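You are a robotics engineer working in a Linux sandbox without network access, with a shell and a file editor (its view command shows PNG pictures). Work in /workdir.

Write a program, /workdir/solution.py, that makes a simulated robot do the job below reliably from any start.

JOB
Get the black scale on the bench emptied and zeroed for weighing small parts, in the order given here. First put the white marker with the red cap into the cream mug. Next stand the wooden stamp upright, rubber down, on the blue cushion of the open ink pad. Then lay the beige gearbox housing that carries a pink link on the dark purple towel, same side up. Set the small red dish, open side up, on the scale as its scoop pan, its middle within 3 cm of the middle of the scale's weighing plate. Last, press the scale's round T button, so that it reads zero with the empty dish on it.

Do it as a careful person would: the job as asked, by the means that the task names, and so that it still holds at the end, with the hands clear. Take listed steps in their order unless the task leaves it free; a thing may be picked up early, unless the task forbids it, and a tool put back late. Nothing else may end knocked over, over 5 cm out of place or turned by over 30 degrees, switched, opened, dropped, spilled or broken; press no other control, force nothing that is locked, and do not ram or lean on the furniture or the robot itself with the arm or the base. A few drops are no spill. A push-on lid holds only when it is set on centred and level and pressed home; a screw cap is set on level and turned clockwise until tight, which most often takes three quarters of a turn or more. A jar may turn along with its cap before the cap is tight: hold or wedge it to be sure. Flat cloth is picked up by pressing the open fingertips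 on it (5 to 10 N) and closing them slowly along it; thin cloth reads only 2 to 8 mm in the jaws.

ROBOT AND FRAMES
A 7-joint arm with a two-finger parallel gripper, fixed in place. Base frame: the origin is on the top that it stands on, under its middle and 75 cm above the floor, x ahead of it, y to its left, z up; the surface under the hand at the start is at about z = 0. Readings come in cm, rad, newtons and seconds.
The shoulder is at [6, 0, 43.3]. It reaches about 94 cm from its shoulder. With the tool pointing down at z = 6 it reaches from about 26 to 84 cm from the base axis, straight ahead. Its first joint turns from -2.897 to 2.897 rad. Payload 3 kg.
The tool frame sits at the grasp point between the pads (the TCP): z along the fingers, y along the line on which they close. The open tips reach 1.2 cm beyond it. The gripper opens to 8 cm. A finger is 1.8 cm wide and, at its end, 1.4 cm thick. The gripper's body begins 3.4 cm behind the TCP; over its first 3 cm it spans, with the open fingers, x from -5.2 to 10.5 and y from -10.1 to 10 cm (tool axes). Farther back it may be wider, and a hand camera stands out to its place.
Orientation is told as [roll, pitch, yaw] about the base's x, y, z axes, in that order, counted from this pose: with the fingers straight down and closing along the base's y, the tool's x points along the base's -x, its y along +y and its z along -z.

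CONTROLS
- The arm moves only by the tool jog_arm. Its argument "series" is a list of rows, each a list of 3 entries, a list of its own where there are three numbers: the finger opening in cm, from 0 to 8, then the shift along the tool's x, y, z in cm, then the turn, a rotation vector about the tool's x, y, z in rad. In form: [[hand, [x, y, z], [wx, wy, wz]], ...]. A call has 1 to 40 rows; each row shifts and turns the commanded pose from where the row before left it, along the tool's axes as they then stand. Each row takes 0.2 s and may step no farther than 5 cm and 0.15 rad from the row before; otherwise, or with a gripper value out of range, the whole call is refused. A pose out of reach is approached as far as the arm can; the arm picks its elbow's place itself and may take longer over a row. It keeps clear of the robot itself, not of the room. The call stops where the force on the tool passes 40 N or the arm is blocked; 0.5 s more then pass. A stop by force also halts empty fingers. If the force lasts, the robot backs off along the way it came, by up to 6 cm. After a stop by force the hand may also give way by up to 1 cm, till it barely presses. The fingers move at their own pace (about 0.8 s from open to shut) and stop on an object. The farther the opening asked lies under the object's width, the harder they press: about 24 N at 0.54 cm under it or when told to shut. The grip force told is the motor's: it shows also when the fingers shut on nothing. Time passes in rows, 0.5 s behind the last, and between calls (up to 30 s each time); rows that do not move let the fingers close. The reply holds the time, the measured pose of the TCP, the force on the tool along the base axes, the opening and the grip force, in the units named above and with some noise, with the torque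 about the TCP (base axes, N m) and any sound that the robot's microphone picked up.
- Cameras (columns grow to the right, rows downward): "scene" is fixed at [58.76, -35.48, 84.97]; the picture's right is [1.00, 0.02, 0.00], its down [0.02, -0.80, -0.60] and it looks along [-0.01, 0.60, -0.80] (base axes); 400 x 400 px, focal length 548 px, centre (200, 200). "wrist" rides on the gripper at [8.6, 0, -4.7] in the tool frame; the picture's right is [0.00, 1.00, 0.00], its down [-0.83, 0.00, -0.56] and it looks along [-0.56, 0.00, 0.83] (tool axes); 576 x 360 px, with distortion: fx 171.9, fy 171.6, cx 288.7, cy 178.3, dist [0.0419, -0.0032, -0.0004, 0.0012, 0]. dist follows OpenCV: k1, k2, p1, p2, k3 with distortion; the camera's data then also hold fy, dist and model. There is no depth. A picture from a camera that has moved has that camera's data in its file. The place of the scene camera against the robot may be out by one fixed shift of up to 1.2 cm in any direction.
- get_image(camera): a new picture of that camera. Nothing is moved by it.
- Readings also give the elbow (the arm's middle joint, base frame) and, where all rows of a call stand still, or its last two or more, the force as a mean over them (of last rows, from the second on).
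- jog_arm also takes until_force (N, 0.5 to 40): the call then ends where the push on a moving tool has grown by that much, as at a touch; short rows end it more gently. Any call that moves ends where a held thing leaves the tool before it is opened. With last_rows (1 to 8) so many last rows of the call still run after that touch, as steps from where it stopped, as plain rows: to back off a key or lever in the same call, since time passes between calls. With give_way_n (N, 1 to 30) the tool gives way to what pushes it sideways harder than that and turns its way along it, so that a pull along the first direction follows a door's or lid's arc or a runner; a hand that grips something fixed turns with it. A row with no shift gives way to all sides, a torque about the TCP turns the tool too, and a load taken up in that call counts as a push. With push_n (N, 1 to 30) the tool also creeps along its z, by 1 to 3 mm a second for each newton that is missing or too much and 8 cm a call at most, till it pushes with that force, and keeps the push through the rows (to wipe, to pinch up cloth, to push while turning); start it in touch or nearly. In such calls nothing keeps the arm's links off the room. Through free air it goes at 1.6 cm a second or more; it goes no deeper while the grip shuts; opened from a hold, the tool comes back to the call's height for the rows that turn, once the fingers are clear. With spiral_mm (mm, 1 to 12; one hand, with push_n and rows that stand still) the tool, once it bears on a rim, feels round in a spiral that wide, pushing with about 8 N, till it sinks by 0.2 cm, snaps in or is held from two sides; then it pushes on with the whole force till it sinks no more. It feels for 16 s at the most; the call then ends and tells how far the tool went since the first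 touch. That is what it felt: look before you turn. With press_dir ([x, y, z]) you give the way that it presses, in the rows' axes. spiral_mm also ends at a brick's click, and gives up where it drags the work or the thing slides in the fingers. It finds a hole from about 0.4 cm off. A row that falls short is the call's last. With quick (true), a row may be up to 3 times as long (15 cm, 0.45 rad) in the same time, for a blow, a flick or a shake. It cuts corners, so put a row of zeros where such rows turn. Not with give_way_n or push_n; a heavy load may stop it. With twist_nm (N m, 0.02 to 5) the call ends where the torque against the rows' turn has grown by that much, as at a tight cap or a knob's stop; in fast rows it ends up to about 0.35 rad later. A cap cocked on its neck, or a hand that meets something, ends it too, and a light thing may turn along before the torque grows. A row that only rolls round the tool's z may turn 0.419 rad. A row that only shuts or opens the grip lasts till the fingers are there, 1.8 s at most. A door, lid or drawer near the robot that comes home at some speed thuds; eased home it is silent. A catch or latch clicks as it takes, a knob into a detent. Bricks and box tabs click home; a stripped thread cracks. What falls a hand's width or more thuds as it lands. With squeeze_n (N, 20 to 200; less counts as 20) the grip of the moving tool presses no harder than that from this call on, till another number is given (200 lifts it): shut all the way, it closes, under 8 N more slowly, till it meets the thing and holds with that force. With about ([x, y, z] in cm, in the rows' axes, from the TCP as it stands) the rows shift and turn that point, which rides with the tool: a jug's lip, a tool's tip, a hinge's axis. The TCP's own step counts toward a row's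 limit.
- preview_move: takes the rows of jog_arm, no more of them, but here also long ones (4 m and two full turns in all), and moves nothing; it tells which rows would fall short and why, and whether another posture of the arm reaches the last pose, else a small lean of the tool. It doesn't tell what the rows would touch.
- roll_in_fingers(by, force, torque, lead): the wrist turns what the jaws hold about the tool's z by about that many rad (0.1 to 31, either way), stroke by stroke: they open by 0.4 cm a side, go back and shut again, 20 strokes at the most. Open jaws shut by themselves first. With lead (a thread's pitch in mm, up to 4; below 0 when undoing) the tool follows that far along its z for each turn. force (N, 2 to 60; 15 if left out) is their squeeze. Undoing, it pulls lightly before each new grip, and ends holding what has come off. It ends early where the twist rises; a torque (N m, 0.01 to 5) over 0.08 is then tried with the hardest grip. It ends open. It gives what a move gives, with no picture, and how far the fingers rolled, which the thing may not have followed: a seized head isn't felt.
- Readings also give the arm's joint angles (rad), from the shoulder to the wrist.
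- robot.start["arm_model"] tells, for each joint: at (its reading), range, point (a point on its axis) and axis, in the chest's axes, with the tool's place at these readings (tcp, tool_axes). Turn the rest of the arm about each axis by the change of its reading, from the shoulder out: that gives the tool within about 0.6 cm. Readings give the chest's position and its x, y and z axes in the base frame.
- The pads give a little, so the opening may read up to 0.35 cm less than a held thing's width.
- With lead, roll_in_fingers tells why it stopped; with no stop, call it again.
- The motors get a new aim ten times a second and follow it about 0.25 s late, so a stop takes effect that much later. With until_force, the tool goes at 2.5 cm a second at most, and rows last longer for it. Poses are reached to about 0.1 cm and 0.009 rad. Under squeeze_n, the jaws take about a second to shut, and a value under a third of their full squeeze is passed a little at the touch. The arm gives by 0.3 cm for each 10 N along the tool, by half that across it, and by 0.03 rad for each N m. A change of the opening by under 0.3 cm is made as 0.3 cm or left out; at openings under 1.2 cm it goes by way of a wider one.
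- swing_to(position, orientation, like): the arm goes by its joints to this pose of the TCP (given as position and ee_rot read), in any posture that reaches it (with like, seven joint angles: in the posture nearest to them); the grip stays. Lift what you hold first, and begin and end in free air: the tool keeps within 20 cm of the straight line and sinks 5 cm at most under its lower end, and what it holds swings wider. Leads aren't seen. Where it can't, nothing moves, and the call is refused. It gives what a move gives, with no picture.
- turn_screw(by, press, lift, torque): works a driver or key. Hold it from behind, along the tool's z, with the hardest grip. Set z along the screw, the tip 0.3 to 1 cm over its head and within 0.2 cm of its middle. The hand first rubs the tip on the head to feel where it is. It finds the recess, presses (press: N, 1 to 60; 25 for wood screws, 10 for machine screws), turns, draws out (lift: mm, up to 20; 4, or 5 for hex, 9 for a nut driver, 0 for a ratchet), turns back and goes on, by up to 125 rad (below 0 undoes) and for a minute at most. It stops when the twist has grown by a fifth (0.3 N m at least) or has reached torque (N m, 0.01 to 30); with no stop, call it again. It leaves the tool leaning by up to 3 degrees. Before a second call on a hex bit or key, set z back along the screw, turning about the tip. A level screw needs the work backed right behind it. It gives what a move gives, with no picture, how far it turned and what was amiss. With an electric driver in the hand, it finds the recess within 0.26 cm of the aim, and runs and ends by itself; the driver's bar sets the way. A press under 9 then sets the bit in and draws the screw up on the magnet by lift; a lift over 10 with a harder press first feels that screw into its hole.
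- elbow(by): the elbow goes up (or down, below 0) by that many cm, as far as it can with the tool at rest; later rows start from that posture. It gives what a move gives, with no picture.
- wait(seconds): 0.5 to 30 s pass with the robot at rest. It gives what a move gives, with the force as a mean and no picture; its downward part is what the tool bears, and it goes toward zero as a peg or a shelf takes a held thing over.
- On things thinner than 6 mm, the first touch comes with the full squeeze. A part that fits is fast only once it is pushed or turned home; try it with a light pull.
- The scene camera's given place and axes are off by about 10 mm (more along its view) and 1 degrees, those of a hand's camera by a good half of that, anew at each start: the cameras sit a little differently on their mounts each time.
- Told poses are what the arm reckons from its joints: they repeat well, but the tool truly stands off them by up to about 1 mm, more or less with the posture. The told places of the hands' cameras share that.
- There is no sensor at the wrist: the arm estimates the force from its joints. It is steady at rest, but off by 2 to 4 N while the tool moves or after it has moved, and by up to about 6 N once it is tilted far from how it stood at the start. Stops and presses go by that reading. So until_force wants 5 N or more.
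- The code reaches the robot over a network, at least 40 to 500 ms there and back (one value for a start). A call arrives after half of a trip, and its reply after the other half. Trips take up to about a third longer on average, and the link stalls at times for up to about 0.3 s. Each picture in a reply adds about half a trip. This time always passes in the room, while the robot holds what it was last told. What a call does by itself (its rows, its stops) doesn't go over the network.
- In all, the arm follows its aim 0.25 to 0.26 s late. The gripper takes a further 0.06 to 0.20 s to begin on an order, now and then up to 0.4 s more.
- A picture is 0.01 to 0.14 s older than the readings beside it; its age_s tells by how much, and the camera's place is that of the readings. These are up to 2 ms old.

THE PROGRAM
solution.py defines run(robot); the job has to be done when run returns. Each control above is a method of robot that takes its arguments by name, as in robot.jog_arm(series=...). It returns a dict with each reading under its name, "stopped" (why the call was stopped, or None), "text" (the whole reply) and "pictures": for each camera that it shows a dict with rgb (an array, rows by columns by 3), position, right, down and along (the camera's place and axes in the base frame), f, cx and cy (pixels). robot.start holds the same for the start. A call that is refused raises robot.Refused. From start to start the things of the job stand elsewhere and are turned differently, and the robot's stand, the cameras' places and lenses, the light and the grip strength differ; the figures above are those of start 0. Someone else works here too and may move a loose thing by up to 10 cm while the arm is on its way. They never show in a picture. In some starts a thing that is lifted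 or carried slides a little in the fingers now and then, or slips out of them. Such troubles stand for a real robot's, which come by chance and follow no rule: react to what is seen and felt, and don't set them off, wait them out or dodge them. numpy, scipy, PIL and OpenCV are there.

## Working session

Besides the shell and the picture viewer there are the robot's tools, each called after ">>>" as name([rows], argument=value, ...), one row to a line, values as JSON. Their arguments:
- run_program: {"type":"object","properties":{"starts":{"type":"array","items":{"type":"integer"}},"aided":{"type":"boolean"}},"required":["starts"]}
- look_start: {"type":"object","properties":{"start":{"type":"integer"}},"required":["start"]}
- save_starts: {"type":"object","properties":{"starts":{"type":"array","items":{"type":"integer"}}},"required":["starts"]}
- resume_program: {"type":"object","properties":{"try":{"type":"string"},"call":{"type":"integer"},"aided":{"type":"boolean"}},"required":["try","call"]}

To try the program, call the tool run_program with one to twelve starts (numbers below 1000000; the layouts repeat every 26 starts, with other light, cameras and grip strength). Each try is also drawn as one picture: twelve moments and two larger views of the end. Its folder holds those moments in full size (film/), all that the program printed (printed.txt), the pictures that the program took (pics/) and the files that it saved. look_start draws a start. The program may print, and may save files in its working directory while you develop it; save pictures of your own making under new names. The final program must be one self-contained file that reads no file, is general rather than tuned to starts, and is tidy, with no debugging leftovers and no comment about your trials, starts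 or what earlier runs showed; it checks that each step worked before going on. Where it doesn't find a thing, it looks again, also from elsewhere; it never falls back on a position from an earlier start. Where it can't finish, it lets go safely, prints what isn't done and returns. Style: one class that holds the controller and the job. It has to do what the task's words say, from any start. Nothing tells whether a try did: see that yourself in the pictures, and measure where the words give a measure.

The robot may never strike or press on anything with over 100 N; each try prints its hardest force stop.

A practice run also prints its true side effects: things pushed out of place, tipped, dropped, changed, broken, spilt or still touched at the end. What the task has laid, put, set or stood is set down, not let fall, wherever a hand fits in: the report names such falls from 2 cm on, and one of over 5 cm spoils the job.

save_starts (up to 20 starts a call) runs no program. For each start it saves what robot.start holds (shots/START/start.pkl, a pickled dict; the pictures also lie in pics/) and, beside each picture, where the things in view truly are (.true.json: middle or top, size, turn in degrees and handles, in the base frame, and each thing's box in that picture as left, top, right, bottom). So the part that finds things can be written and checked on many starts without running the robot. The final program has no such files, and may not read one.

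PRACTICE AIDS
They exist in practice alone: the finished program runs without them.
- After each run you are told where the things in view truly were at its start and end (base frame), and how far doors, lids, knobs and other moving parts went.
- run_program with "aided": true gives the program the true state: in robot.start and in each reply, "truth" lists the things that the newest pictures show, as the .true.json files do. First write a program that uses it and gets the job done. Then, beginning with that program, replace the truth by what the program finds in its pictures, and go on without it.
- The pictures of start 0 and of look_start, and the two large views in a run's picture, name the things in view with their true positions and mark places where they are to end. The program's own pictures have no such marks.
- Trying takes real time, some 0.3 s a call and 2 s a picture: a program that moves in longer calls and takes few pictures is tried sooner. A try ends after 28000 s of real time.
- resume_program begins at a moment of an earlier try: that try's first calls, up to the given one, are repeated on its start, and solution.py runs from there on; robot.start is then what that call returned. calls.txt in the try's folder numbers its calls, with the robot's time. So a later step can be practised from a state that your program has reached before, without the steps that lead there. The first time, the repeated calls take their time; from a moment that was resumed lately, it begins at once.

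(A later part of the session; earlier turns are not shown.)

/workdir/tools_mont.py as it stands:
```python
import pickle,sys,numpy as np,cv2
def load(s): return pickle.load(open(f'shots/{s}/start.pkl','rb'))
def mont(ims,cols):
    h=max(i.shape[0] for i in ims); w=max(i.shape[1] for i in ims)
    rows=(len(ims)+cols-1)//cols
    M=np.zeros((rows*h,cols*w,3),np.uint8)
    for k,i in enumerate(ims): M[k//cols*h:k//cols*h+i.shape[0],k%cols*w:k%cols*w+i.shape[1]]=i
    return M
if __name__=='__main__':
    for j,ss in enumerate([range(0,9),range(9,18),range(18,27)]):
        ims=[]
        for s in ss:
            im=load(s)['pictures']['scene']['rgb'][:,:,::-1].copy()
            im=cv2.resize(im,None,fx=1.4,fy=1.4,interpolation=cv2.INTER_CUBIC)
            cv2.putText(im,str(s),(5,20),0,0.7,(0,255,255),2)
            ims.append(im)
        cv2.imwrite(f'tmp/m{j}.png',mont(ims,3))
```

>>> run_program(starts=[139,140,141,142,143,144,145,146,147,148,149,150], aided=false)

```text
start 139: the program ran to its end; ended at 301 s after 152 calls; force stops 0; side effects: none; picture: runs/017_start139/film.png
truly, at the start (base frame, cm): marker pen middle [67.0, 16.2, 2.7], turned 180.0 degrees; mug middle [36.3, -0.6, 4.8], turned -174.0 degrees; rubber stamp middle [70.7, 24.7, 5.7], turned -172.0 degrees; ink pad top [84.4, -0.8, 1.4], turned 140.0 degrees; housing with a loose link middle [62.8, 25.4, 2.9], turned 180.0 degrees; microfibre towel middle [20.1, 49.8, 0.9], its own corners [[21.9, 53.3, 0.3], [8.1, 62.7, 0.1], [7.9, 37.5, 0.4], [31.1, 37.3, 0.8]], 73% lying open; reject dish middle [48.3, 21.6, 1.3], turned -147.0 degrees; parts scale pan top [67.0, 22.7, 1.8], turned 180.0 degrees; toy motor middle [39.3, 41.7, 2.2], turned -180.0 degrees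; toy motor middle [41.9, 37.4, 2.2], turned -178.0 degrees; toy motor middle [36.7, 45.9, 2.2], turned -180.0 degrees; toy motor middle [41.8, 41.7, 2.2], turned -178.0 degrees; toy motor middle [44.4, 37.5, 2.2], turned -179.0 degrees; toy motor middle [39.2, 46.0, 2.2], turned -178.0 degrees; toy motor middle [44.3, 41.8, 2.2], turned -179.0 degrees; motor cover middle [5.0, 33.2, 0.6], turned -105.0 degrees
truly, at the end (base frame, cm): marker pen middle [36.7, 0.2, 7.2], turned 165.0 degrees; mug middle [36.3, -0.6, 4.8], turned -174.0 degrees; rubber stamp middle [84.5, -0.9, 5.3], turned 140.0 degrees; housing with a loose link middle [15.9, 48.5, 1.6], turned 180.0 degrees; microfibre towel middle [20.1, 49.8, 0.9], its own corners [[21.9, 53.3, 0.3], [8.1, 62.7, 0.0], [7.9, 37.5, 0.4], [31.1, 37.3, 0.8]], 73% lying open; reject dish middle [67.0, 22.6, 3.1], turned -180.0 degrees; parts scale pan top [67.0, 22.7, 1.8], turned 180.0 degrees; parts scale tare button middle [61.5, 33.1, 1.9], slid to -0.0 (shut 0.0, open 0.2); contact arm middle [70.0, 45.5, 7.6], turned to 100.0 degrees (shut -4.0, open 100.0); parts scale middle [67.0, 24.5, 0.9], turned 180.0 degrees; count key middle [59.4, 41.8, 1.8], slid to -0.0 (shut 0.0, open 0.2); piece counter middle [58.5, 40.0, 0.9], turned 180.0 degrees; zero key middle [57.0, 41.8, 1.8], slid to -0.0 (shut 0.0, open 0.2); motor tester middle [67.0, 50.0, 3.1], turned 180.0 degrees; toy motor middle [49.4, 37.6, 2.2], turned -179.0 degrees; test key middle [63.8, 52.8, 3.6], slid to -0.0 (shut 0.0, open 0.2)
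truly, parts that move: contact arm turns from -4 (shut) to 100 (open) degrees: 100 at the start, 100 to 100 on the way, 100 at the end; count key slides from 0 (shut) to 2 (open) mm: -0 at the start, -0 to -0 on the way, -0 at the end; parts scale tare button slides from 0 (shut) to 2 (open) mm: -0 at the start, -0 to 1.5 on the way, -0 at the end; zero key slides from 0 (shut) to 2 (open) mm: -0 at the start, -0 to -0 on the way, -0 at the end; test key slides from 0 (shut) to 2 (open) mm: -0 at the start, -0 to -0 on the way, -0 at the end
Done: the scale is emptied and reads zero with the dish on it.

start 140: the program ran to its end; ended at 340 s after 164 calls; force stops 0; side effects: none; picture: runs/017_start140/film.png
truly, at the start (base frame, cm): marker pen middle [57.0, 16.2, 2.7], turned 180.0 degrees; mug middle [34.6, 3.4, 4.8], turned 58.0 degrees; rubber stamp middle [60.8, 27.2, 5.7], turned -87.0 degrees; ink pad top [73.0, 2.0, 1.4], turned -169.0 degrees; housing with a loose link middle [52.8, 25.4, 2.9], turned 180.0 degrees; microfibre towel middle [10.1, 49.8, 0.9], its own corners [[11.9, 53.3, 0.3], [-1.9, 62.7, 0.1], [-2.1, 37.5, 0.4], [21.1, 37.3, 0.8]], 73% lying open; reject dish middle [21.1, 26.6, 1.3], turned -179.0 degrees; parts scale pan top [57.0, 22.7, 1.8], turned 180.0 degrees; parts scale tare button middle [51.5, 33.1, 1.9], slid to -0.0 (shut 0.0, open 0.2); crank link middle [51.4, 23.7, 3.5], turned 180.0 degrees; toy motor middle [39.4, 37.6, 2.2], turned -179.0 degrees; contact arm middle [60.0, 45.5, 7.6], turned to 100.0 degrees (shut -4.0, open 100.0); toy motor middle [36.9, 37.6, 2.2], turned -178.0 degrees; toy motor middle [39.3, 41.9, 2.2], turned -179.0 degrees; zero key middle [47.0, 41.8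, 1.8], slid to -0.0 (shut 0.0, open 0.2); toy motor middle [34.4, 37.5, 2.2], turned -179.0 degrees
truly, at the end (base frame, cm): marker pen middle [33.7, 3.6, 7.3], turned 84.0 degrees; mug middle [34.6, 3.4, 4.8], turned 58.0 degrees; rubber stamp middle [72.9, 2.1, 5.3], turned -167.0 degrees; ink pad top [73.0, 2.0, 1.4], turned -169.0 degrees; housing with a loose link middle [7.2, 47.5, 1.8], turned 165.0 degrees; microfibre towel middle [10.1, 49.8, 0.9], its own corners [[12.1, 53.2, 0.3], [-1.9, 62.7, 0.0], [-2.1, 37.5, 0.4], [21.1, 37.3, 0.8]], 73% lying open; reject dish middle [56.9, 22.3, 3.1], turned 180.0 degrees; parts scale pan top [57.0, 22.7, 1.8], turned 180.0 degrees; parts scale tare button middle [51.5, 33.1, 1.9], slid to -0.0 (shut 0.0, open 0.2); contact arm middle [60.0, 45.5, 7.6], turned to 100.0 degrees (shut -4.0, open 100.0); parts scale middle [57.0, 24.5, 0.9], turned 180.0 degrees; count key middle [49.4, 41.8, 1.8], slid to -0.0 (shut 0.0, open 0.2); piece counter middle [48.5, 40.0, 0.9], turned 180.0 degrees; zero key middle [47.0, 41.8, 1.8], slid to -0.0 (shut 0.0, open 0.2); motor tester middle [57.0, 50.0, 3.1], turned 180.0 degrees; toy motor middle [39.4, 37.6, 2.2], turned -179.0 degrees
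truly, parts that move: parts scale tare button slides from 0 (shut) to 2 (open) mm: -0 at the start, -0 to 1.6 on the way, -0 at the end; contact arm turns from -4 (shut) to 100 (open) degrees: 100 at the start, 100 to 100 on the way, 100 at the end; zero key slides from 0 (shut) to 2 (open) mm: -0 at the start, -0 to -0 on the way, -0 at the end; count key slides from 0 (shut) to 2 (open) mm: -0 at the start, -0 to -0 on the way, -0 at the end
Starting anew, since the dish or a thing beside it was moved.
Done: the scale is emptied and reads zero with the dish on it.

start 141: the program ran to its end; ended at 293 s after 147 calls; force stops 0; side effects: none; picture: runs/017_start141/film.png
truly, at the start (base frame, cm): marker pen middle [71.9, 14.9, 2.7], turned 4.0 degrees; mug middle [43.4, 6.1, 4.8], turned 65.0 degrees; rubber stamp middle [75.3, 24.0, 5.7], turned -178.0 degrees; ink pad top [92.2, 9.9, 1.4], turned 26.0 degrees; housing with a loose link middle [67.4, 26.8, 3.0], turned -7.0 degrees; microfibre towel middle [25.1, 49.8, 0.9], its own corners [[26.9, 53.3, 0.3], [13.1, 62.7, 0.1], [12.9, 37.5, 0.4], [36.1, 37.3, 0.8]], 73% lying open; reject dish middle [49.1, 23.9, 1.3], turned 152.0 degrees; parts scale pan top [72.0, 22.7, 1.8], turned 180.0 degrees; parts scale tare button middle [66.5, 33.1, 1.9], slid to -0.0 (shut 0.0, open 0.2)
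truly, at the end (base frame, cm): marker pen middle [41.0, 4.7, 7.2], turned -12.0 degrees; mug middle [43.4, 6.1, 4.8], turned 65.0 degrees; rubber stamp middle [92.2, 10.0, 5.3], turned -154.0 degrees; housing with a loose link middle [21.4, 48.8, 1.6], turned 0.0 degrees; microfibre towel middle [25.1, 49.8, 0.9], its own corners [[26.9, 53.3, 0.3], [13.1, 62.7, 0.1], [12.9, 37.5, 0.4], [36.1, 37.3, 0.8]], 73% lying open; reject dish middle [72.1, 22.6, 3.1], turned 180.0 degrees; parts scale pan top [72.0, 22.7, 1.8], turned 180.0 degrees; parts scale tare button middle [66.5, 33.1, 1.9], slid to -0.0 (shut 0.0, open 0.2); contact arm middle [75.0, 45.5, 7.6], turned to 100.0 degrees (shut -4.0, open 100.0); parts scale middle [72.0, 24.5, 0.9], turned 180.0 degrees; count key middle [64.4, 41.8, 1.8], slid to -0.0 (shut 0.0, open 0.2); piece counter middle [63.5, 40.0, 0.9], turned 180.0 degrees; zero key middle [62.0, 41.8, 1.8], slid to -0.0 (shut 0.0, open 0.2); motor tester middle [72.0, 50.0, 3.1], turned 180.0 degrees; toy motor middle [54.4, 37.6, 2.2], turned -179.0 degrees; test key middle [68.8, 52.8, 3.6], slid to -0.0 (shut 0.0, open 0.2)
truly, parts that move: parts scale tare button slides from 0 (shut) to 2 (open) mm: -0 at the start, -0 to 1.5 on the way, -0 at the end; contact arm turns from -4 (shut) to 100 (open) degrees: 100 at the start, 100 to 100 on the way, 100 at the end; count key slides from 0 (shut) to 2 (open) mm: -0 at the start, -0 to -0 on the way, -0 at the end; zero key slides from 0 (shut) to 2 (open) mm: -0 at the start, -0 to -0 on the way, -0 at the end; test key slides from 0 (shut) to 2 (open) mm: -0 at the start, -0 to -0 on the way, -0 at the end
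Done: the scale is emptied and reads zero with the dish on it.

start 142: the program ran to its end; ended at 262 s after 136 calls; force stops 0; side effects: none; picture: runs/017_start142/film.png
truly, at the start (base frame, cm): marker pen middle [57.0, 16.2, 2.7], turned 180.0 degrees; mug middle [42.4, -4.1, 4.8], turned 4.0 degrees; rubber stamp middle [61.8, 28.9, 5.7], turned 39.0 degrees; ink pad top [68.3, 4.2, 1.4], turned -76.0 degrees; housing with a loose link middle [52.8, 25.4, 2.9], turned 180.0 degrees; microfibre towel middle [10.1, 49.8, 0.9], its own corners [[11.9, 53.3, 0.3], [-1.9, 62.7, 0.1], [-2.1, 37.5, 0.4], [21.1, 37.3, 0.8]], 73% lying open; reject dish middle [40.6, 16.7, 1.3], turned -16.0 degrees; parts scale pan top [57.0, 22.7, 1.8], turned 180.0 degrees; parts scale tare button middle [51.5, 33.1, 1.9], slid to -0.0 (shut 0.0, open 0.2); ink pad middle [71.8, 5.1, 0.8], turned -76.0 degrees
truly, at the end (base frame, cm): marker pen middle [41.3, -2.9, 7.1], turned -116.0 degrees; mug middle [42.4, -4.1, 4.8], turned 4.0 degrees; rubber stamp middle [68.3, 4.1, 5.3], turned 104.0 degrees; ink pad top [68.3, 4.2, 1.4], turned -76.0 degrees; microfibre towel middle [10.2, 49.8, 0.9], its own corners [[12.0, 53.2, 0.3], [-1.9, 62.7, 0.0], [-2.2, 37.5, 0.4], [21.0, 37.3, 0.9]], 73% lying open; reject dish middle [57.1, 22.6, 3.1], turned -1.0 degrees; parts scale pan top [57.0, 22.7, 1.8], turned 180.0 degrees; parts scale tare button middle [51.5, 33.1, 1.9], slid to -0.0 (shut 0.0, open 0.2); contact arm middle [60.0, 45.5, 7.6], turned to 100.0 degrees (shut -4.0, open 100.0); parts scale middle [57.0, 24.5, 0.9], turned 180.0 degrees; count key middle [49.4, 41.8, 1.8], slid to -0.0 (shut 0.0, open 0.2); piece counter middle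 [48.5, 40.0, 0.9], turned 180.0 degrees; zero key middle [47.0, 41.8, 1.8], slid to -0.0 (shut 0.0, open 0.2); motor tester middle [57.0, 50.0, 3.1], turned 180.0 degrees; toy motor middle [39.4, 37.6, 2.2], turned -179.0 degrees; test key middle [53.8, 52.8, 3.6], slid to -0.0 (shut 0.0, open 0.2)
truly, parts that move: parts scale tare button slides from 0 (shut) to 2 (open) mm: -0 at the start, -0 to 1.5 on the way, -0 at the end; contact arm turns from -4 (shut) to 100 (open) degrees: 100 at the start, 100 to 100 on the way, 100 at the end; count key slides from 0 (shut) to 2 (open) mm: -0 at the start, -0 to -0 on the way, -0 at the end; zero key slides from 0 (shut) to 2 (open) mm: -0 at the start, -0 to -0 on the way, -0 at the end; test key slides from 0 (shut) to 2 (open) mm: -0 at the start, -0 to -0 on the way, -0 at the end
Done: the scale is emptied and reads zero with the dish on it.

start 143: the program ran to its end; ended at 267 s after 150 calls; force stops 0; side effects: none; picture: runs/017_start143/film.png
truly, at the start (base frame, cm): marker pen middle [77.0, 16.2, 2.7], turned -180.0 degrees; mug middle [48.9, 1.4, 4.8], turned -169.0 degrees; rubber stamp middle [80.8, 20.9, 5.7], turned -3.0 degrees; ink pad top [77.8, -5.1, 1.4], turned 175.0 degrees; housing with a loose link middle [72.7, 25.4, 2.9], turned 180.0 degrees; microfibre towel middle [30.1, 49.8, 0.9], its own corners [[31.9, 53.3, 0.3], [18.1, 62.7, 0.1], [17.8, 37.5, 0.4], [41.0, 37.3, 0.8]], 73% lying open; reject dish middle [53.1, 22.8, 1.3], turned -49.0 degrees; parts scale pan top [77.0, 22.7, 1.8], turned 180.0 degrees; parts scale tare button middle [71.5, 33.1, 1.9], slid to -0.0 (shut 0.0, open 0.2); ink pad middle [77.5, -8.7, 0.8], turned 175.0 degrees
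truly, at the end (base frame, cm): marker pen middle [49.3, 2.3, 7.1], turned 170.0 degrees; mug middle [48.9, 1.4, 4.8], turned -169.0 degrees; rubber stamp middle [77.8, -5.1, 5.3], turned -4.0 degrees; ink pad top [77.8, -5.1, 1.4], turned 175.0 degrees; housing with a loose link middle [25.1, 48.7, 1.6], turned -180.0 degrees; microfibre towel middle [30.1, 49.8, 0.9], its own corners [[31.9, 53.3, 0.3], [18.0, 62.7, 0.1], [17.8, 37.5, 0.5], [41.0, 37.3, 0.8]], 73% lying open; reject dish middle [76.8, 22.5, 3.1], turned 0.0 degrees; parts scale pan top [77.0, 22.7, 1.8], turned 180.0 degrees; parts scale tare button middle [71.5, 33.1, 1.9], slid to -0.0 (shut 0.0, open 0.2); contact arm middle [80.0, 45.6, 7.6], turned to 100.0 degrees (shut -4.0, open 100.0); parts scale middle [77.0, 24.5, 0.9], turned 180.0 degrees; count key middle [69.4, 41.8, 1.8], slid to -0.0 (shut 0.0, open 0.2); piece counter middle [68.5, 40.0, 0.9], turned 180.0 degrees; zero key middle [67.0, 41.8, 1.8], slid to -0.0 (shut 0.0, open 0.2); motor tester middle [77.0, 50.0, 3.1], turned 180.0 degrees; toy motor middle [59.4, 37.7, 2.2], turned -179.0 degrees
truly, parts that move: parts scale tare button slides from 0 (shut) to 2 (open) mm: -0 at the start, -0 to 1.4 on the way, -0 at the end; contact arm turns from -4 (shut) to 100 (open) degrees: 100 at the start, 100 to 100 on the way, 100 at the end; count key slides from 0 (shut) to 2 (open) mm: -0 at the start, -0 to -0 on the way, -0 at the end; zero key slides from 0 (shut) to 2 (open) mm: -0 at the start, -0 to -0 on the way, -0 at the end
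Starting anew, since the dish or a thing beside it was moved.
Done: the scale is emptied and reads zero with the dish on it.

start 144: the program ran to its end; ended at 307 s after 165 calls; force stops 0; side effects: none; picture: runs/017_start144/film.png
truly, at the start (base frame, cm): marker pen middle [67.0, 16.2, 2.7], turned 180.0 degrees; mug middle [29.7, -8.2, 4.8], turned 179.0 degrees; rubber stamp middle [69.2, 27.4, 5.7], turned 113.0 degrees; ink pad top [89.0, 2.4, 1.4], turned 116.0 degrees; housing with a loose link middle [60.8, 26.4, 3.0], turned -178.0 degrees; microfibre towel middle [20.1, 49.8, 0.9], its own corners [[21.9, 53.3, 0.3], [8.1, 62.7, 0.1], [7.9, 37.5, 0.4], [31.1, 37.3, 0.8]], 73% lying open; reject dish middle [46.0, 22.3, 1.3], turned 148.0 degrees; parts scale pan top [67.0, 22.7, 1.8], turned 180.0 degrees; parts scale tare button middle [61.5, 33.1, 1.9], slid to -0.0 (shut 0.0, open 0.2); toy motor middle [36.7, 45.9, 2.2], turned -180.0 degrees; toy motor middle [39.3, 41.7, 2.2], turned -180.0 degrees; toy motor middle [39.2, 46.0, 2.2], turned -178.0 degrees; toy motor middle [41.8, 41.7, 2.2], turned -178.0 degrees; toy motor middle [41.9, 37.4, 2.2], turned -178.0 degrees; toy motor middle [41.7, 46.0, 2.2], turned -179.0 degrees; blister tray middle [43.0, 43.9, 2.1], turned -179.0 degrees
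truly, at the end (base frame, cm): marker pen middle [31.2, -6.7, 7.2], turned 100.0 degrees; mug middle [29.7, -8.2, 4.8], turned 179.0 degrees; rubber stamp middle [89.1, 2.3, 5.3], turned 116.0 degrees; ink pad top [89.0, 2.4, 1.4], turned 116.0 degrees; housing with a loose link middle [15.9, 48.4, 1.6], turned 179.0 degrees; microfibre towel middle [20.1, 49.8, 0.9], its own corners [[21.9, 53.3, 0.3], [8.1, 62.7, 0.0], [7.9, 37.5, 0.4], [31.1, 37.3, 0.8]], 73% lying open; reject dish middle [67.1, 22.5, 3.1], turned -180.0 degrees; parts scale pan top [67.0, 22.7, 1.8], turned 180.0 degrees; parts scale tare button middle [61.5, 33.1, 1.9], slid to -0.0 (shut 0.0, open 0.2); contact arm middle [70.0, 45.5, 7.6], turned to 100.0 degrees (shut -4.0, open 100.0); parts scale middle [67.0, 24.5, 0.9], turned 180.0 degrees; count key middle [59.4, 41.8, 1.8], slid to -0.0 (shut 0.0, open 0.2); piece counter middle [58.5, 40.0, 0.9], turned 180.0 degrees; zero key middle [57.0, 41.8, 1.8], slid to -0.0 (shut 0.0, open 0.2); motor tester middle [67.0, 50.0, 3.1], turned 180.0 degrees; toy motor middle [49.4, 37.6, 2.2], turned -179.0 degrees
truly, parts that move: parts scale tare button slides from 0 (shut) to 2 (open) mm: -0 at the start, -0 to 1.4 on the way, -0 at the end; contact arm turns from -4 (shut) to 100 (open) degrees: 100 at the start, 100 to 100 on the way, 100 at the end; count key slides from 0 (shut) to 2 (open) mm: -0 at the start, -0 to -0 on the way, -0 at the end; zero key slides from 0 (shut) to 2 (open) mm: -0 at the start, -0 to -0 on the way, -0 at the end
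Starting anew, since the housing slipped out of the fingers.
Done: the scale is emptied and reads zero with the dish on it.

start 145: the program ran to its end; ended at 300 s after 132 calls; force stops 0; side effects: none; picture: runs/017_start145/film.png
truly, at the start (base frame, cm): marker pen middle [72.0, 16.2, 2.7], turned -180.0 degrees; mug middle [53.5, 0.4, 4.8], turned 48.0 degrees; rubber stamp middle [76.8, 27.3, 5.7], turned 103.0 degrees; ink pad top [92.7, -1.0, 1.4], turned 51.0 degrees; housing with a loose link middle [67.4, 28.5, 2.9], turned -148.0 degrees; microfibre towel middle [25.1, 49.8, 0.9], its own corners [[26.9, 53.3, 0.3], [13.1, 62.7, 0.1], [12.8, 37.5, 0.4], [36.0, 37.3, 0.8]], 73% lying open; reject dish middle [54.6, 20.9, 1.3], turned -161.0 degrees; parts scale pan top [72.0, 22.7, 1.8], turned 180.0 degrees; toy motor middle [41.7, 45.9, 2.2], turned -180.0 degrees; toy motor middle [44.3, 41.7, 2.2], turned -180.0 degrees; toy motor middle [44.2, 46.0, 2.2], turned -178.0 degrees; toy motor middle [46.8, 41.8, 2.2], turned -178.0 degrees; toy motor middle [46.7, 46.1, 2.2], turned -179.0 degrees; toy motor middle [46.9, 37.5, 2.2], turned -178.0 degrees; toy motor middle [46.5, 50.4, 2.2], turned -178.0 degrees; blister tray middle [48.0, 43.9, 2.1], turned -179.0 degrees
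truly, at the end (base frame, cm): mug middle [53.5, 0.4, 4.8], turned 48.0 degrees; rubber stamp middle [92.8, -1.1, 5.3], turned 59.0 degrees; ink pad top [92.7, -1.0, 1.4], turned 51.0 degrees; housing with a loose link middle [22.1, 47.2, 1.7], turned -164.0 degrees; microfibre towel middle [25.1, 49.8, 0.9], its own corners [[26.9, 53.2, 0.3], [13.1, 62.7, 0.0], [12.8, 37.5, 0.4], [36.0, 37.3, 0.9]], 73% lying open; reject dish middle [71.8, 22.6, 3.1], turned -180.0 degrees; parts scale pan top [72.0, 22.7, 1.8], turned 180.0 degrees; parts scale tare button middle [66.5, 33.1, 1.9], slid to -0.0 (shut 0.0, open 0.2); contact arm middle [75.0, 45.6, 7.6], turned to 100.0 degrees (shut -4.0, open 100.0); parts scale middle [72.0, 24.5, 0.9], turned 180.0 degrees; count key middle [64.4, 41.8, 1.8], slid to -0.0 (shut 0.0, open 0.2); piece counter middle [63.5, 40.0, 0.9], turned 180.0 degrees; zero key middle [62.0, 41.8, 1.8], slid to -0.0 (shut 0.0, open 0.2); motor tester middle [72.0, 50.0, 3.1], turned 180.0 degrees; toy motor middle [54.4, 37.7, 2.2], turned -179.0 degrees; test key middle [68.8, 52.8, 3.6], slid to -0.0 (shut 0.0, open 0.2)
truly, parts that move: contact arm turns from -4 (shut) to 100 (open) degrees: 100 at the start, 100 to 100 on the way, 100 at the end; count key slides from 0 (shut) to 2 (open) mm: -0 at the start, -0 to -0 on the way, -0 at the end; zero key slides from 0 (shut) to 2 (open) mm: -0 at the start, -0 to -0 on the way, -0 at the end; test key slides from 0 (shut) to 2 (open) mm: -0 at the start, -0 to -0 on the way, -0 at the end; parts scale tare button slides from 0 (shut) to 2 (open) mm: -0 at the start, -0 to 1.5 on the way, -0 at the end
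Done: the scale is emptied and reads zero with the dish on it.

start 146: the program ran to its end; ended at 309 s after 139 calls; force stops 0; side effects: none; picture: runs/017_start146/film.png
truly, at the start (base frame, cm): marker pen middle [77.0, 16.2, 2.7], turned 180.0 degrees; mug middle [53.2, -10.4, 4.8], turned 172.0 degrees; rubber stamp middle [83.0, 30.1, 5.7], turned 109.0 degrees; ink pad top [90.8, 6.3, 1.4], turned -156.0 degrees; housing with a loose link middle [73.0, 27.9, 3.0], turned -164.0 degrees; microfibre towel middle [30.1, 49.8, 0.9], its own corners [[31.9, 53.3, 0.3], [18.1, 62.7, 0.1], [17.9, 37.5, 0.4], [41.1, 37.3, 0.8]], 73% lying open; reject dish middle [47.4, 14.2, 1.3], turned -171.0 degrees; parts scale pan top [77.0, 22.7, 1.8], turned 180.0 degrees
truly, at the end (base frame, cm): marker pen middle [53.8, -9.6, 7.1], turned 150.0 degrees; mug middle [53.2, -10.4, 4.8], turned 172.0 degrees; rubber stamp middle [90.8, 6.2, 5.3], turned 24.0 degrees; ink pad top [90.8, 6.3, 1.4], turned -156.0 degrees; housing with a loose link middle [25.9, 48.3, 1.6], turned -180.0 degrees; microfibre towel middle [30.1, 49.8, 0.9], its own corners [[31.9, 53.3, 0.3], [18.1, 62.7, 0.1], [17.9, 37.5, 0.4], [41.1, 37.3, 0.8]], 73% lying open; reject dish middle [76.9, 22.5, 3.1], turned -179.0 degrees; parts scale pan top [77.0, 22.7, 1.8], turned 180.0 degrees; parts scale tare button middle [71.5, 33.1, 1.9], slid to -0.0 (shut 0.0, open 0.2); contact arm middle [80.0, 45.5, 7.6], turned to 100.0 degrees (shut -4.0, open 100.0); parts scale middle [77.0, 24.5, 0.9], turned 180.0 degrees; count key middle [69.4, 41.8, 1.8], slid to -0.0 (shut 0.0, open 0.2); piece counter middle [68.5, 40.0, 0.9], turned 180.0 degrees; zero key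 middle [67.0, 41.8, 1.8], slid to -0.0 (shut 0.0, open 0.2); motor tester middle [77.0, 50.0, 3.1], turned 180.0 degrees; toy motor middle [59.4, 37.6, 2.2], turned -179.0 degrees
truly, parts that move: contact arm turns from -4 (shut) to 100 (open) degrees: 100 at the start, 100 to 100 on the way, 100 at the end; count key slides from 0 (shut) to 2 (open) mm: -0 at the start, -0 to -0 on the way, -0 at the end; zero key slides from 0 (shut) to 2 (open) mm: -0 at the start, -0 to -0 on the way, -0 at the end; test key slides from 0 (shut) to 2 (open) mm: -0 at the start, -0 to -0 on the way, -0 at the end; parts scale tare button slides from 0 (shut) to 2 (open) mm: -0 at the start, -0 to 1.4 on the way, -0 at the end
Done: the scale is emptied and reads zero with the dish on it.

start 147: the program ran to its end; ended at 264 s after 145 calls; force stops 0; side effects: none; picture: runs/017_start147/film.png
truly, at the start (base frame, cm): marker pen middle [67.0, 16.2, 2.7], turned 180.0 degrees; mug middle [47.4, 3.3, 4.8], turned 158.0 degrees; rubber stamp middle [70.7, 26.9, 5.7], turned 167.0 degrees; ink pad top [66.9, -9.7, 1.4], turned -12.0 degrees; housing with a loose link middle [62.8, 25.4, 2.9], turned 180.0 degrees; microfibre towel middle [20.1, 49.8, 0.9], its own corners [[21.9, 53.3, 0.3], [8.1, 62.7, 0.1], [7.9, 37.5, 0.4], [31.1, 37.3, 0.8]], 73% lying open; reject dish middle [31.9, 19.2, 1.3], turned 134.0 degrees; parts scale pan top [67.0, 22.7, 1.8], turned 180.0 degrees; parts scale tare button middle [61.5, 33.1, 1.9], slid to -0.0 (shut 0.0, open 0.2); toy motor middle [41.9, 37.4, 2.2], turned -178.0 degrees; toy motor middle [44.4, 37.5, 2.2], turned -179.0 degrees; toy motor middle [39.3, 41.7, 2.2], turned -180.0 degrees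; toy motor middle [41.8, 41.7, 2.2], turned -178.0 degrees; toy motor middle [46.9, 37.6, 2.2], turned -178.0 degrees; toy motor middle [44.3, 41.8, 2.2], turned -179.0 degrees; toy motor middle [36.7, 45.9, 2.2], turned -180.0 degrees
truly, at the end (base frame, cm): marker pen middle [47.7, 2.6, 7.1], turned 176.0 degrees; mug middle [47.4, 3.3, 4.8], turned 158.0 degrees; rubber stamp middle [66.9, -9.7, 5.3], turned 168.0 degrees; ink pad top [66.9, -9.7, 1.4], turned -12.0 degrees; housing with a loose link middle [15.5, 48.7, 1.6], turned 180.0 degrees; microfibre towel middle [20.1, 49.8, 0.9], its own corners [[21.9, 53.3, 0.3], [8.1, 62.7, 0.0], [7.8, 37.5, 0.5], [31.1, 37.3, 0.8]], 73% lying open; reject dish middle [67.0, 22.4, 3.1], turned 90.0 degrees; parts scale pan top [67.0, 22.7, 1.8], turned 180.0 degrees; parts scale tare button middle [61.5, 33.1, 1.9], slid to -0.0 (shut 0.0, open 0.2); contact arm middle [70.0, 45.5, 7.6], turned to 100.0 degrees (shut -4.0, open 100.0); parts scale middle [67.0, 24.5, 0.9], turned 180.0 degrees; count key middle [59.4, 41.8, 1.8], slid to -0.0 (shut 0.0, open 0.2); piece counter middle [58.5, 40.0, 0.9], turned 180.0 degrees; zero key middle [57.0, 41.8, 1.8], slid to -0.0 (shut 0.0, open 0.2); motor tester middle [67.0, 50.0, 3.1], turned 180.0 degrees; toy motor middle [49.4, 37.6, 2.2], turned -179.0 degrees
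truly, parts that move: parts scale tare button slides from 0 (shut) to 2 (open) mm: -0 at the start, -0 to 1.5 on the way, -0 at the end; contact arm turns from -4 (shut) to 100 (open) degrees: 100 at the start, 100 to 100 on the way, 100 at the end; count key slides from 0 (shut) to 2 (open) mm: -0 at the start, -0 to -0 on the way, -0 at the end; zero key slides from 0 (shut) to 2 (open) mm: -0 at the start, -0 to -0 on the way, -0 at the end
Done: the scale is emptied and reads zero with the dish on it.

start 148: the program ran to its end; ended at 284 s after 152 calls; force stops 0; side effects: none; picture: runs/017_start148/film.png
truly, at the start (base frame, cm): marker pen middle [67.0, 16.2, 2.7], turned -180.0 degrees; mug middle [37.4, 10.1, 4.8], turned 61.0 degrees; rubber stamp middle [71.3, 27.3, 5.7], turned -18.0 degrees; ink pad top [87.8, 5.2, 1.4], turned -42.0 degrees; housing with a loose link middle [62.7, 25.4, 2.9], turned 180.0 degrees; microfibre towel middle [20.1, 49.8, 0.9], its own corners [[21.9, 53.3, 0.3], [8.1, 62.7, 0.1], [7.8, 37.5, 0.4], [31.0, 37.3, 0.8]], 73% lying open; reject dish middle [31.3, 24.1, 1.3], turned 76.0 degrees; parts scale pan top [67.0, 22.7, 1.8], turned 180.0 degrees; parts scale tare button middle [61.5, 33.1, 1.9], slid to -0.0 (shut 0.0, open 0.2); crank link middle [61.4, 23.8, 3.5], turned 180.0 degrees
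truly, at the end (base frame, cm): marker pen middle [35.0, 8.4, 7.2], turned -172.0 degrees; mug middle [37.4, 10.1, 4.8], turned 61.0 degrees; rubber stamp middle [87.7, 5.2, 5.3], turned -43.0 degrees; ink pad top [87.8, 5.2, 1.4], turned -42.0 degrees; housing with a loose link middle [15.5, 48.7, 1.6], turned 179.0 degrees; microfibre towel middle [20.1, 49.8, 0.9], its own corners [[21.9, 53.3, 0.3], [8.1, 62.7, 0.0], [7.8, 37.5, 0.5], [31.0, 37.3, 0.8]], 73% lying open; reject dish middle [66.8, 22.6, 3.1], turned 0.0 degrees; parts scale pan top [67.0, 22.7, 1.8], turned 180.0 degrees; parts scale tare button middle [61.5, 33.1, 1.9], slid to -0.0 (shut 0.0, open 0.2); contact arm middle [70.0, 45.6, 7.6], turned to 100.0 degrees (shut -4.0, open 100.0); parts scale middle [67.0, 24.5, 0.9], turned 180.0 degrees; count key middle [59.4, 41.8, 1.8], slid to -0.0 (shut 0.0, open 0.2); piece counter middle [58.5, 40.0, 0.9], turned 180.0 degrees; zero key middle [57.0, 41.8, 1.8], slid to -0.0 (shut 0.0, open 0.2); motor tester middle [67.0, 50.0, 3.1], turned 180.0 degrees; toy motor middle [49.4, 37.7, 2.2], turned -179.0 degrees
truly, parts that move: parts scale tare button slides from 0 (shut) to 2 (open) mm: -0 at the start, -0 to 1.6 on the way, -0 at the end; contact arm turns from -4 (shut) to 100 (open) degrees: 100 at the start, 100 to 100 on the way, 100 at the end; count key slides from 0 (shut) to 2 (open) mm: -0 at the start, -0 to -0 on the way, -0 at the end; zero key slides from 0 (shut) to 2 (open) mm: -0 at the start, -0 to -0 on the way, -0 at the end
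Starting anew, since the dish or a thing beside it was moved.
Done: the scale is emptied and reads zero with the dish on it.

start 149: the program ran to its end; ended at 282 s after 142 calls; force stops 0; side effects: none; picture: runs/017_start149/film.png
truly, at the start (base frame, cm): marker pen middle [57.0, 16.2, 2.7], turned 180.0 degrees; mug middle [34.1, -8.7, 4.8], turned -175.0 degrees; rubber stamp middle [62.0, 28.7, 5.7], turned 179.0 degrees; ink pad top [60.5, -2.7, 1.4], turned 122.0 degrees; housing with a loose link middle [52.8, 25.4, 2.9], turned 180.0 degrees; microfibre towel middle [10.1, 49.8, 0.9], its own corners [[11.9, 53.3, 0.3], [-1.9, 62.7, 0.1], [-2.1, 37.5, 0.4], [21.1, 37.3, 0.8]], 73% lying open; reject dish middle [40.1, 26.8, 1.3], turned 12.0 degrees; parts scale pan top [57.0, 22.7, 1.8], turned 180.0 degrees; parts scale tare button middle [51.5, 33.1, 1.9], slid to -0.0 (shut 0.0, open 0.2); ink pad middle [57.4, -4.6, 0.8], turned 122.0 degrees
truly, at the end (base frame, cm): marker pen middle [35.0, -7.3, 7.1], turned 133.0 degrees; mug middle [34.1, -8.7, 4.8], turned -175.0 degrees; rubber stamp middle [60.5, -2.8, 5.3], turned 124.0 degrees; ink pad top [60.5, -2.7, 1.4], turned 122.0 degrees; housing with a loose link middle [5.6, 49.0, 1.6], turned -180.0 degrees; microfibre towel middle [10.1, 49.8, 0.9], its own corners [[11.9, 53.3, 0.3], [-1.9, 62.7, 0.0], [-2.1, 37.5, 0.5], [21.1, 37.3, 0.8]], 73% lying open; reject dish middle [57.1, 22.5, 3.1], turned 0.0 degrees; parts scale pan top [57.0, 22.7, 1.8], turned 180.0 degrees; parts scale tare button middle [51.5, 33.1, 1.9], slid to -0.0 (shut 0.0, open 0.2); contact arm middle [60.0, 45.5, 7.6], turned to 100.0 degrees (shut -4.0, open 100.0); parts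 scale middle [57.0, 24.5, 0.9], turned 180.0 degrees; count key middle [49.4, 41.8, 1.8], slid to -0.0 (shut 0.0, open 0.2); piece counter middle [48.5, 40.0, 0.9], turned 180.0 degrees; zero key middle [47.0, 41.8, 1.8], slid to -0.0 (shut 0.0, open 0.2); motor tester middle [57.0, 50.0, 3.1], turned 180.0 degrees; toy motor middle [39.4, 37.6, 2.2], turned -179.0 degrees
truly, parts that move: parts scale tare button slides from 0 (shut) to 2 (open) mm: -0 at the start, -0 to 1.6 on the way, -0 at the end; contact arm turns from -4 (shut) to 100 (open) degrees: 100 at the start, 100 to 100 on the way, 100 at the end; count key slides from 0 (shut) to 2 (open) mm: -0 at the start, -0 to -0 on the way, -0 at the end; zero key slides from 0 (shut) to 2 (open) mm: -0 at the start, -0 to -0 on the way, -0 at the end
Done: the scale is emptied and reads zero with the dish on it.

start 150: the program ran to its end; ended at 289 s after 154 calls; force stops 0; side effects: none; picture: runs/017_start150/film.png
truly, at the start (base frame, cm): marker pen middle [67.0, 16.2, 2.7], turned 180.0 degrees; mug middle [45.8, 0.5, 4.8], turned 158.0 degrees; rubber stamp middle [70.3, 23.4, 5.7], turned -62.0 degrees; ink pad top [69.1, -10.8, 1.4], turned 20.0 degrees; housing with a loose link middle [62.8, 25.4, 2.9], turned 180.0 degrees; microfibre towel middle [20.1, 49.8, 0.9], its own corners [[21.9, 53.3, 0.3], [8.1, 62.7, 0.1], [7.9, 37.5, 0.4], [31.1, 37.3, 0.8]], 73% lying open; reject dish middle [28.9, 24.2, 1.3], turned -115.0 degrees; parts scale pan top [67.0, 22.7, 1.8], turned 180.0 degrees; parts scale tare button middle [61.5, 33.1, 1.9], slid to -0.0 (shut 0.0, open 0.2); toy motor middle [39.3, 41.7, 2.2], turned -180.0 degrees; toy motor middle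 [36.7, 45.9, 2.2], turned -180.0 degrees; toy motor middle [41.9, 37.4, 2.2], turned -178.0 degrees; toy motor middle [41.8, 41.7, 2.2], turned -178.0 degrees; toy motor middle [39.2, 46.0, 2.2], turned -178.0 degrees; toy motor middle [44.4, 37.5, 2.2], turned -179.0 degrees; toy motor middle [41.7, 46.0, 2.2], turned -179.0 degrees
truly, at the end (base frame, cm): marker pen middle [46.1, 0.5, 7.2], turned 158.0 degrees; mug middle [45.8, 0.5, 4.8], turned 158.0 degrees; rubber stamp middle [69.0, -10.9, 5.3], turned -159.0 degrees; ink pad top [69.1, -10.8, 1.4], turned 20.0 degrees; housing with a loose link middle [17.4, 47.3, 1.7], turned -165.0 degrees; microfibre towel middle [20.1, 49.8, 0.9], its own corners [[22.0, 53.2, 0.3], [8.1, 62.7, 0.0], [7.8, 37.5, 0.4], [31.0, 37.3, 0.9]], 73% lying open; reject dish middle [67.2, 22.5, 3.1], turned 180.0 degrees; parts scale pan top [67.0, 22.7, 1.8], turned 180.0 degrees; parts scale tare button middle [61.5, 33.1, 1.9], slid to -0.0 (shut 0.0, open 0.2); contact arm middle [70.0, 45.5, 7.6], turned to 100.0 degrees (shut -4.0, open 100.0); parts scale middle [67.0, 24.5, 0.9], turned 180.0 degrees; count key middle [59.4, 41.8, 1.8], slid to -0.0 (shut 0.0, open 0.2); piece counter middle [58.5, 40.0, 0.9], turned 180.0 degrees; zero key middle [57.0, 41.8, 1.8], slid to -0.0 (shut 0.0, open 0.2); motor tester middle [67.0, 50.0, 3.1], turned 180.0 degrees; toy motor middle [49.4, 37.6, 2.2], turned -179.0 degrees
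truly, parts that move: parts scale tare button slides from 0 (shut) to 2 (open) mm: -0 at the start, -0 to 1.5 on the way, -0 at the end; contact arm turns from -4 (shut) to 100 (open) degrees: 100 at the start, 100 to 100 on the way, 100 at the end; count key slides from 0 (shut) to 2 (open) mm: -0 at the start, -0 to -0 on the way, -0 at the end; zero key slides from 0 (shut) to 2 (open) mm: -0 at the start, -0 to -0 on the way, -0 at the end
Starting anew, since the dish or a thing beside it was moved.
Done: the scale is emptied and reads zero with the dish on it.
```

```bash
cd /workdir && cat ends.py; ls runs/017_start145 runs/017_start145/film runs/017_start145/pics | head -80; python3 ends.py runs/017_start139 runs/017_start140 runs/017_start141 runs/017_start142 runs/017_start143 runs/017_start144 && cp tmp/a.png tmp/e1.png; python3 ends.py runs/017_start145 runs/017_start146 runs/017_start147 runs/017_start148 runs/017_start149 runs/017_start150 && cp tmp/a.png tmp/e2.png
```

```text
"ends.py rundirs: montage of the two large end views"
import sys,cv2,numpy as np
from tools_mont import mont
ims=[]
for d in sys.argv[1:]:
    im=cv2.imread(d+'/film.png')[600:]
    im=np.hstack([im[:,120:520],im[:,760:1200]]);im=cv2.resize(im,None,fx=.62,fy=.62,interpolation=cv2.INTER_AREA)
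    cv2.putText(im,d.split('start')[1],(3,14),0,0.55,(0,0,255),2);ims.append(im)
cv2.imwrite('tmp/a.png',mont(ims,3))
runs/017_start145:
calls.txt
film
film.png
pics
printed.txt
solution.py

runs/017_start145/film:
00_0s.png
01_14s.png
02_40s.png
03_60s.png
04_78s.png
05_98s.png
06_130s.png
07_156s.png
08_187s.png
09_219s.png
10_263s.png
11_300s.png

runs/017_start145/pics:
000_scene.json
000_scene.png
000_wrist.json
000_wrist.png
001_scene.json
001_scene.png
003_wrist.json
003_wrist.png
006_wrist.json
006_wrist.png
009_wrist.json
009_wrist.png
011_wrist.json
011_wrist.png
014_wrist.json
014_wrist.png
016_wrist.json
016_wrist.png
017_scene.json
017_scene.png
019_wrist.json
019_wrist.png
022_wrist.json
022_wrist.png
023_scene.json
023_scene.png
025_wrist.json
025_wrist.png
028_wrist.json
028_wrist.png
031_wrist.json
031_wrist.png
033_wrist.json
033_wrist.png
040_wrist.json
040_wrist.png
045_wrist.json
045_wrist.png
060_wrist.json
060_wrist.png
063_wrist.json
063_wrist.png
066_wrist.json
066_wrist.png
068_wrist.json
068_wrist.png
074_wrist.json
074_wrist.png
078_wrist.json
078_wrist.png
088_wrist.json
088_wrist.png
090_wrist.json
090_wrist.png
091_scene.json
091_scene.png
093_wrist.json
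```

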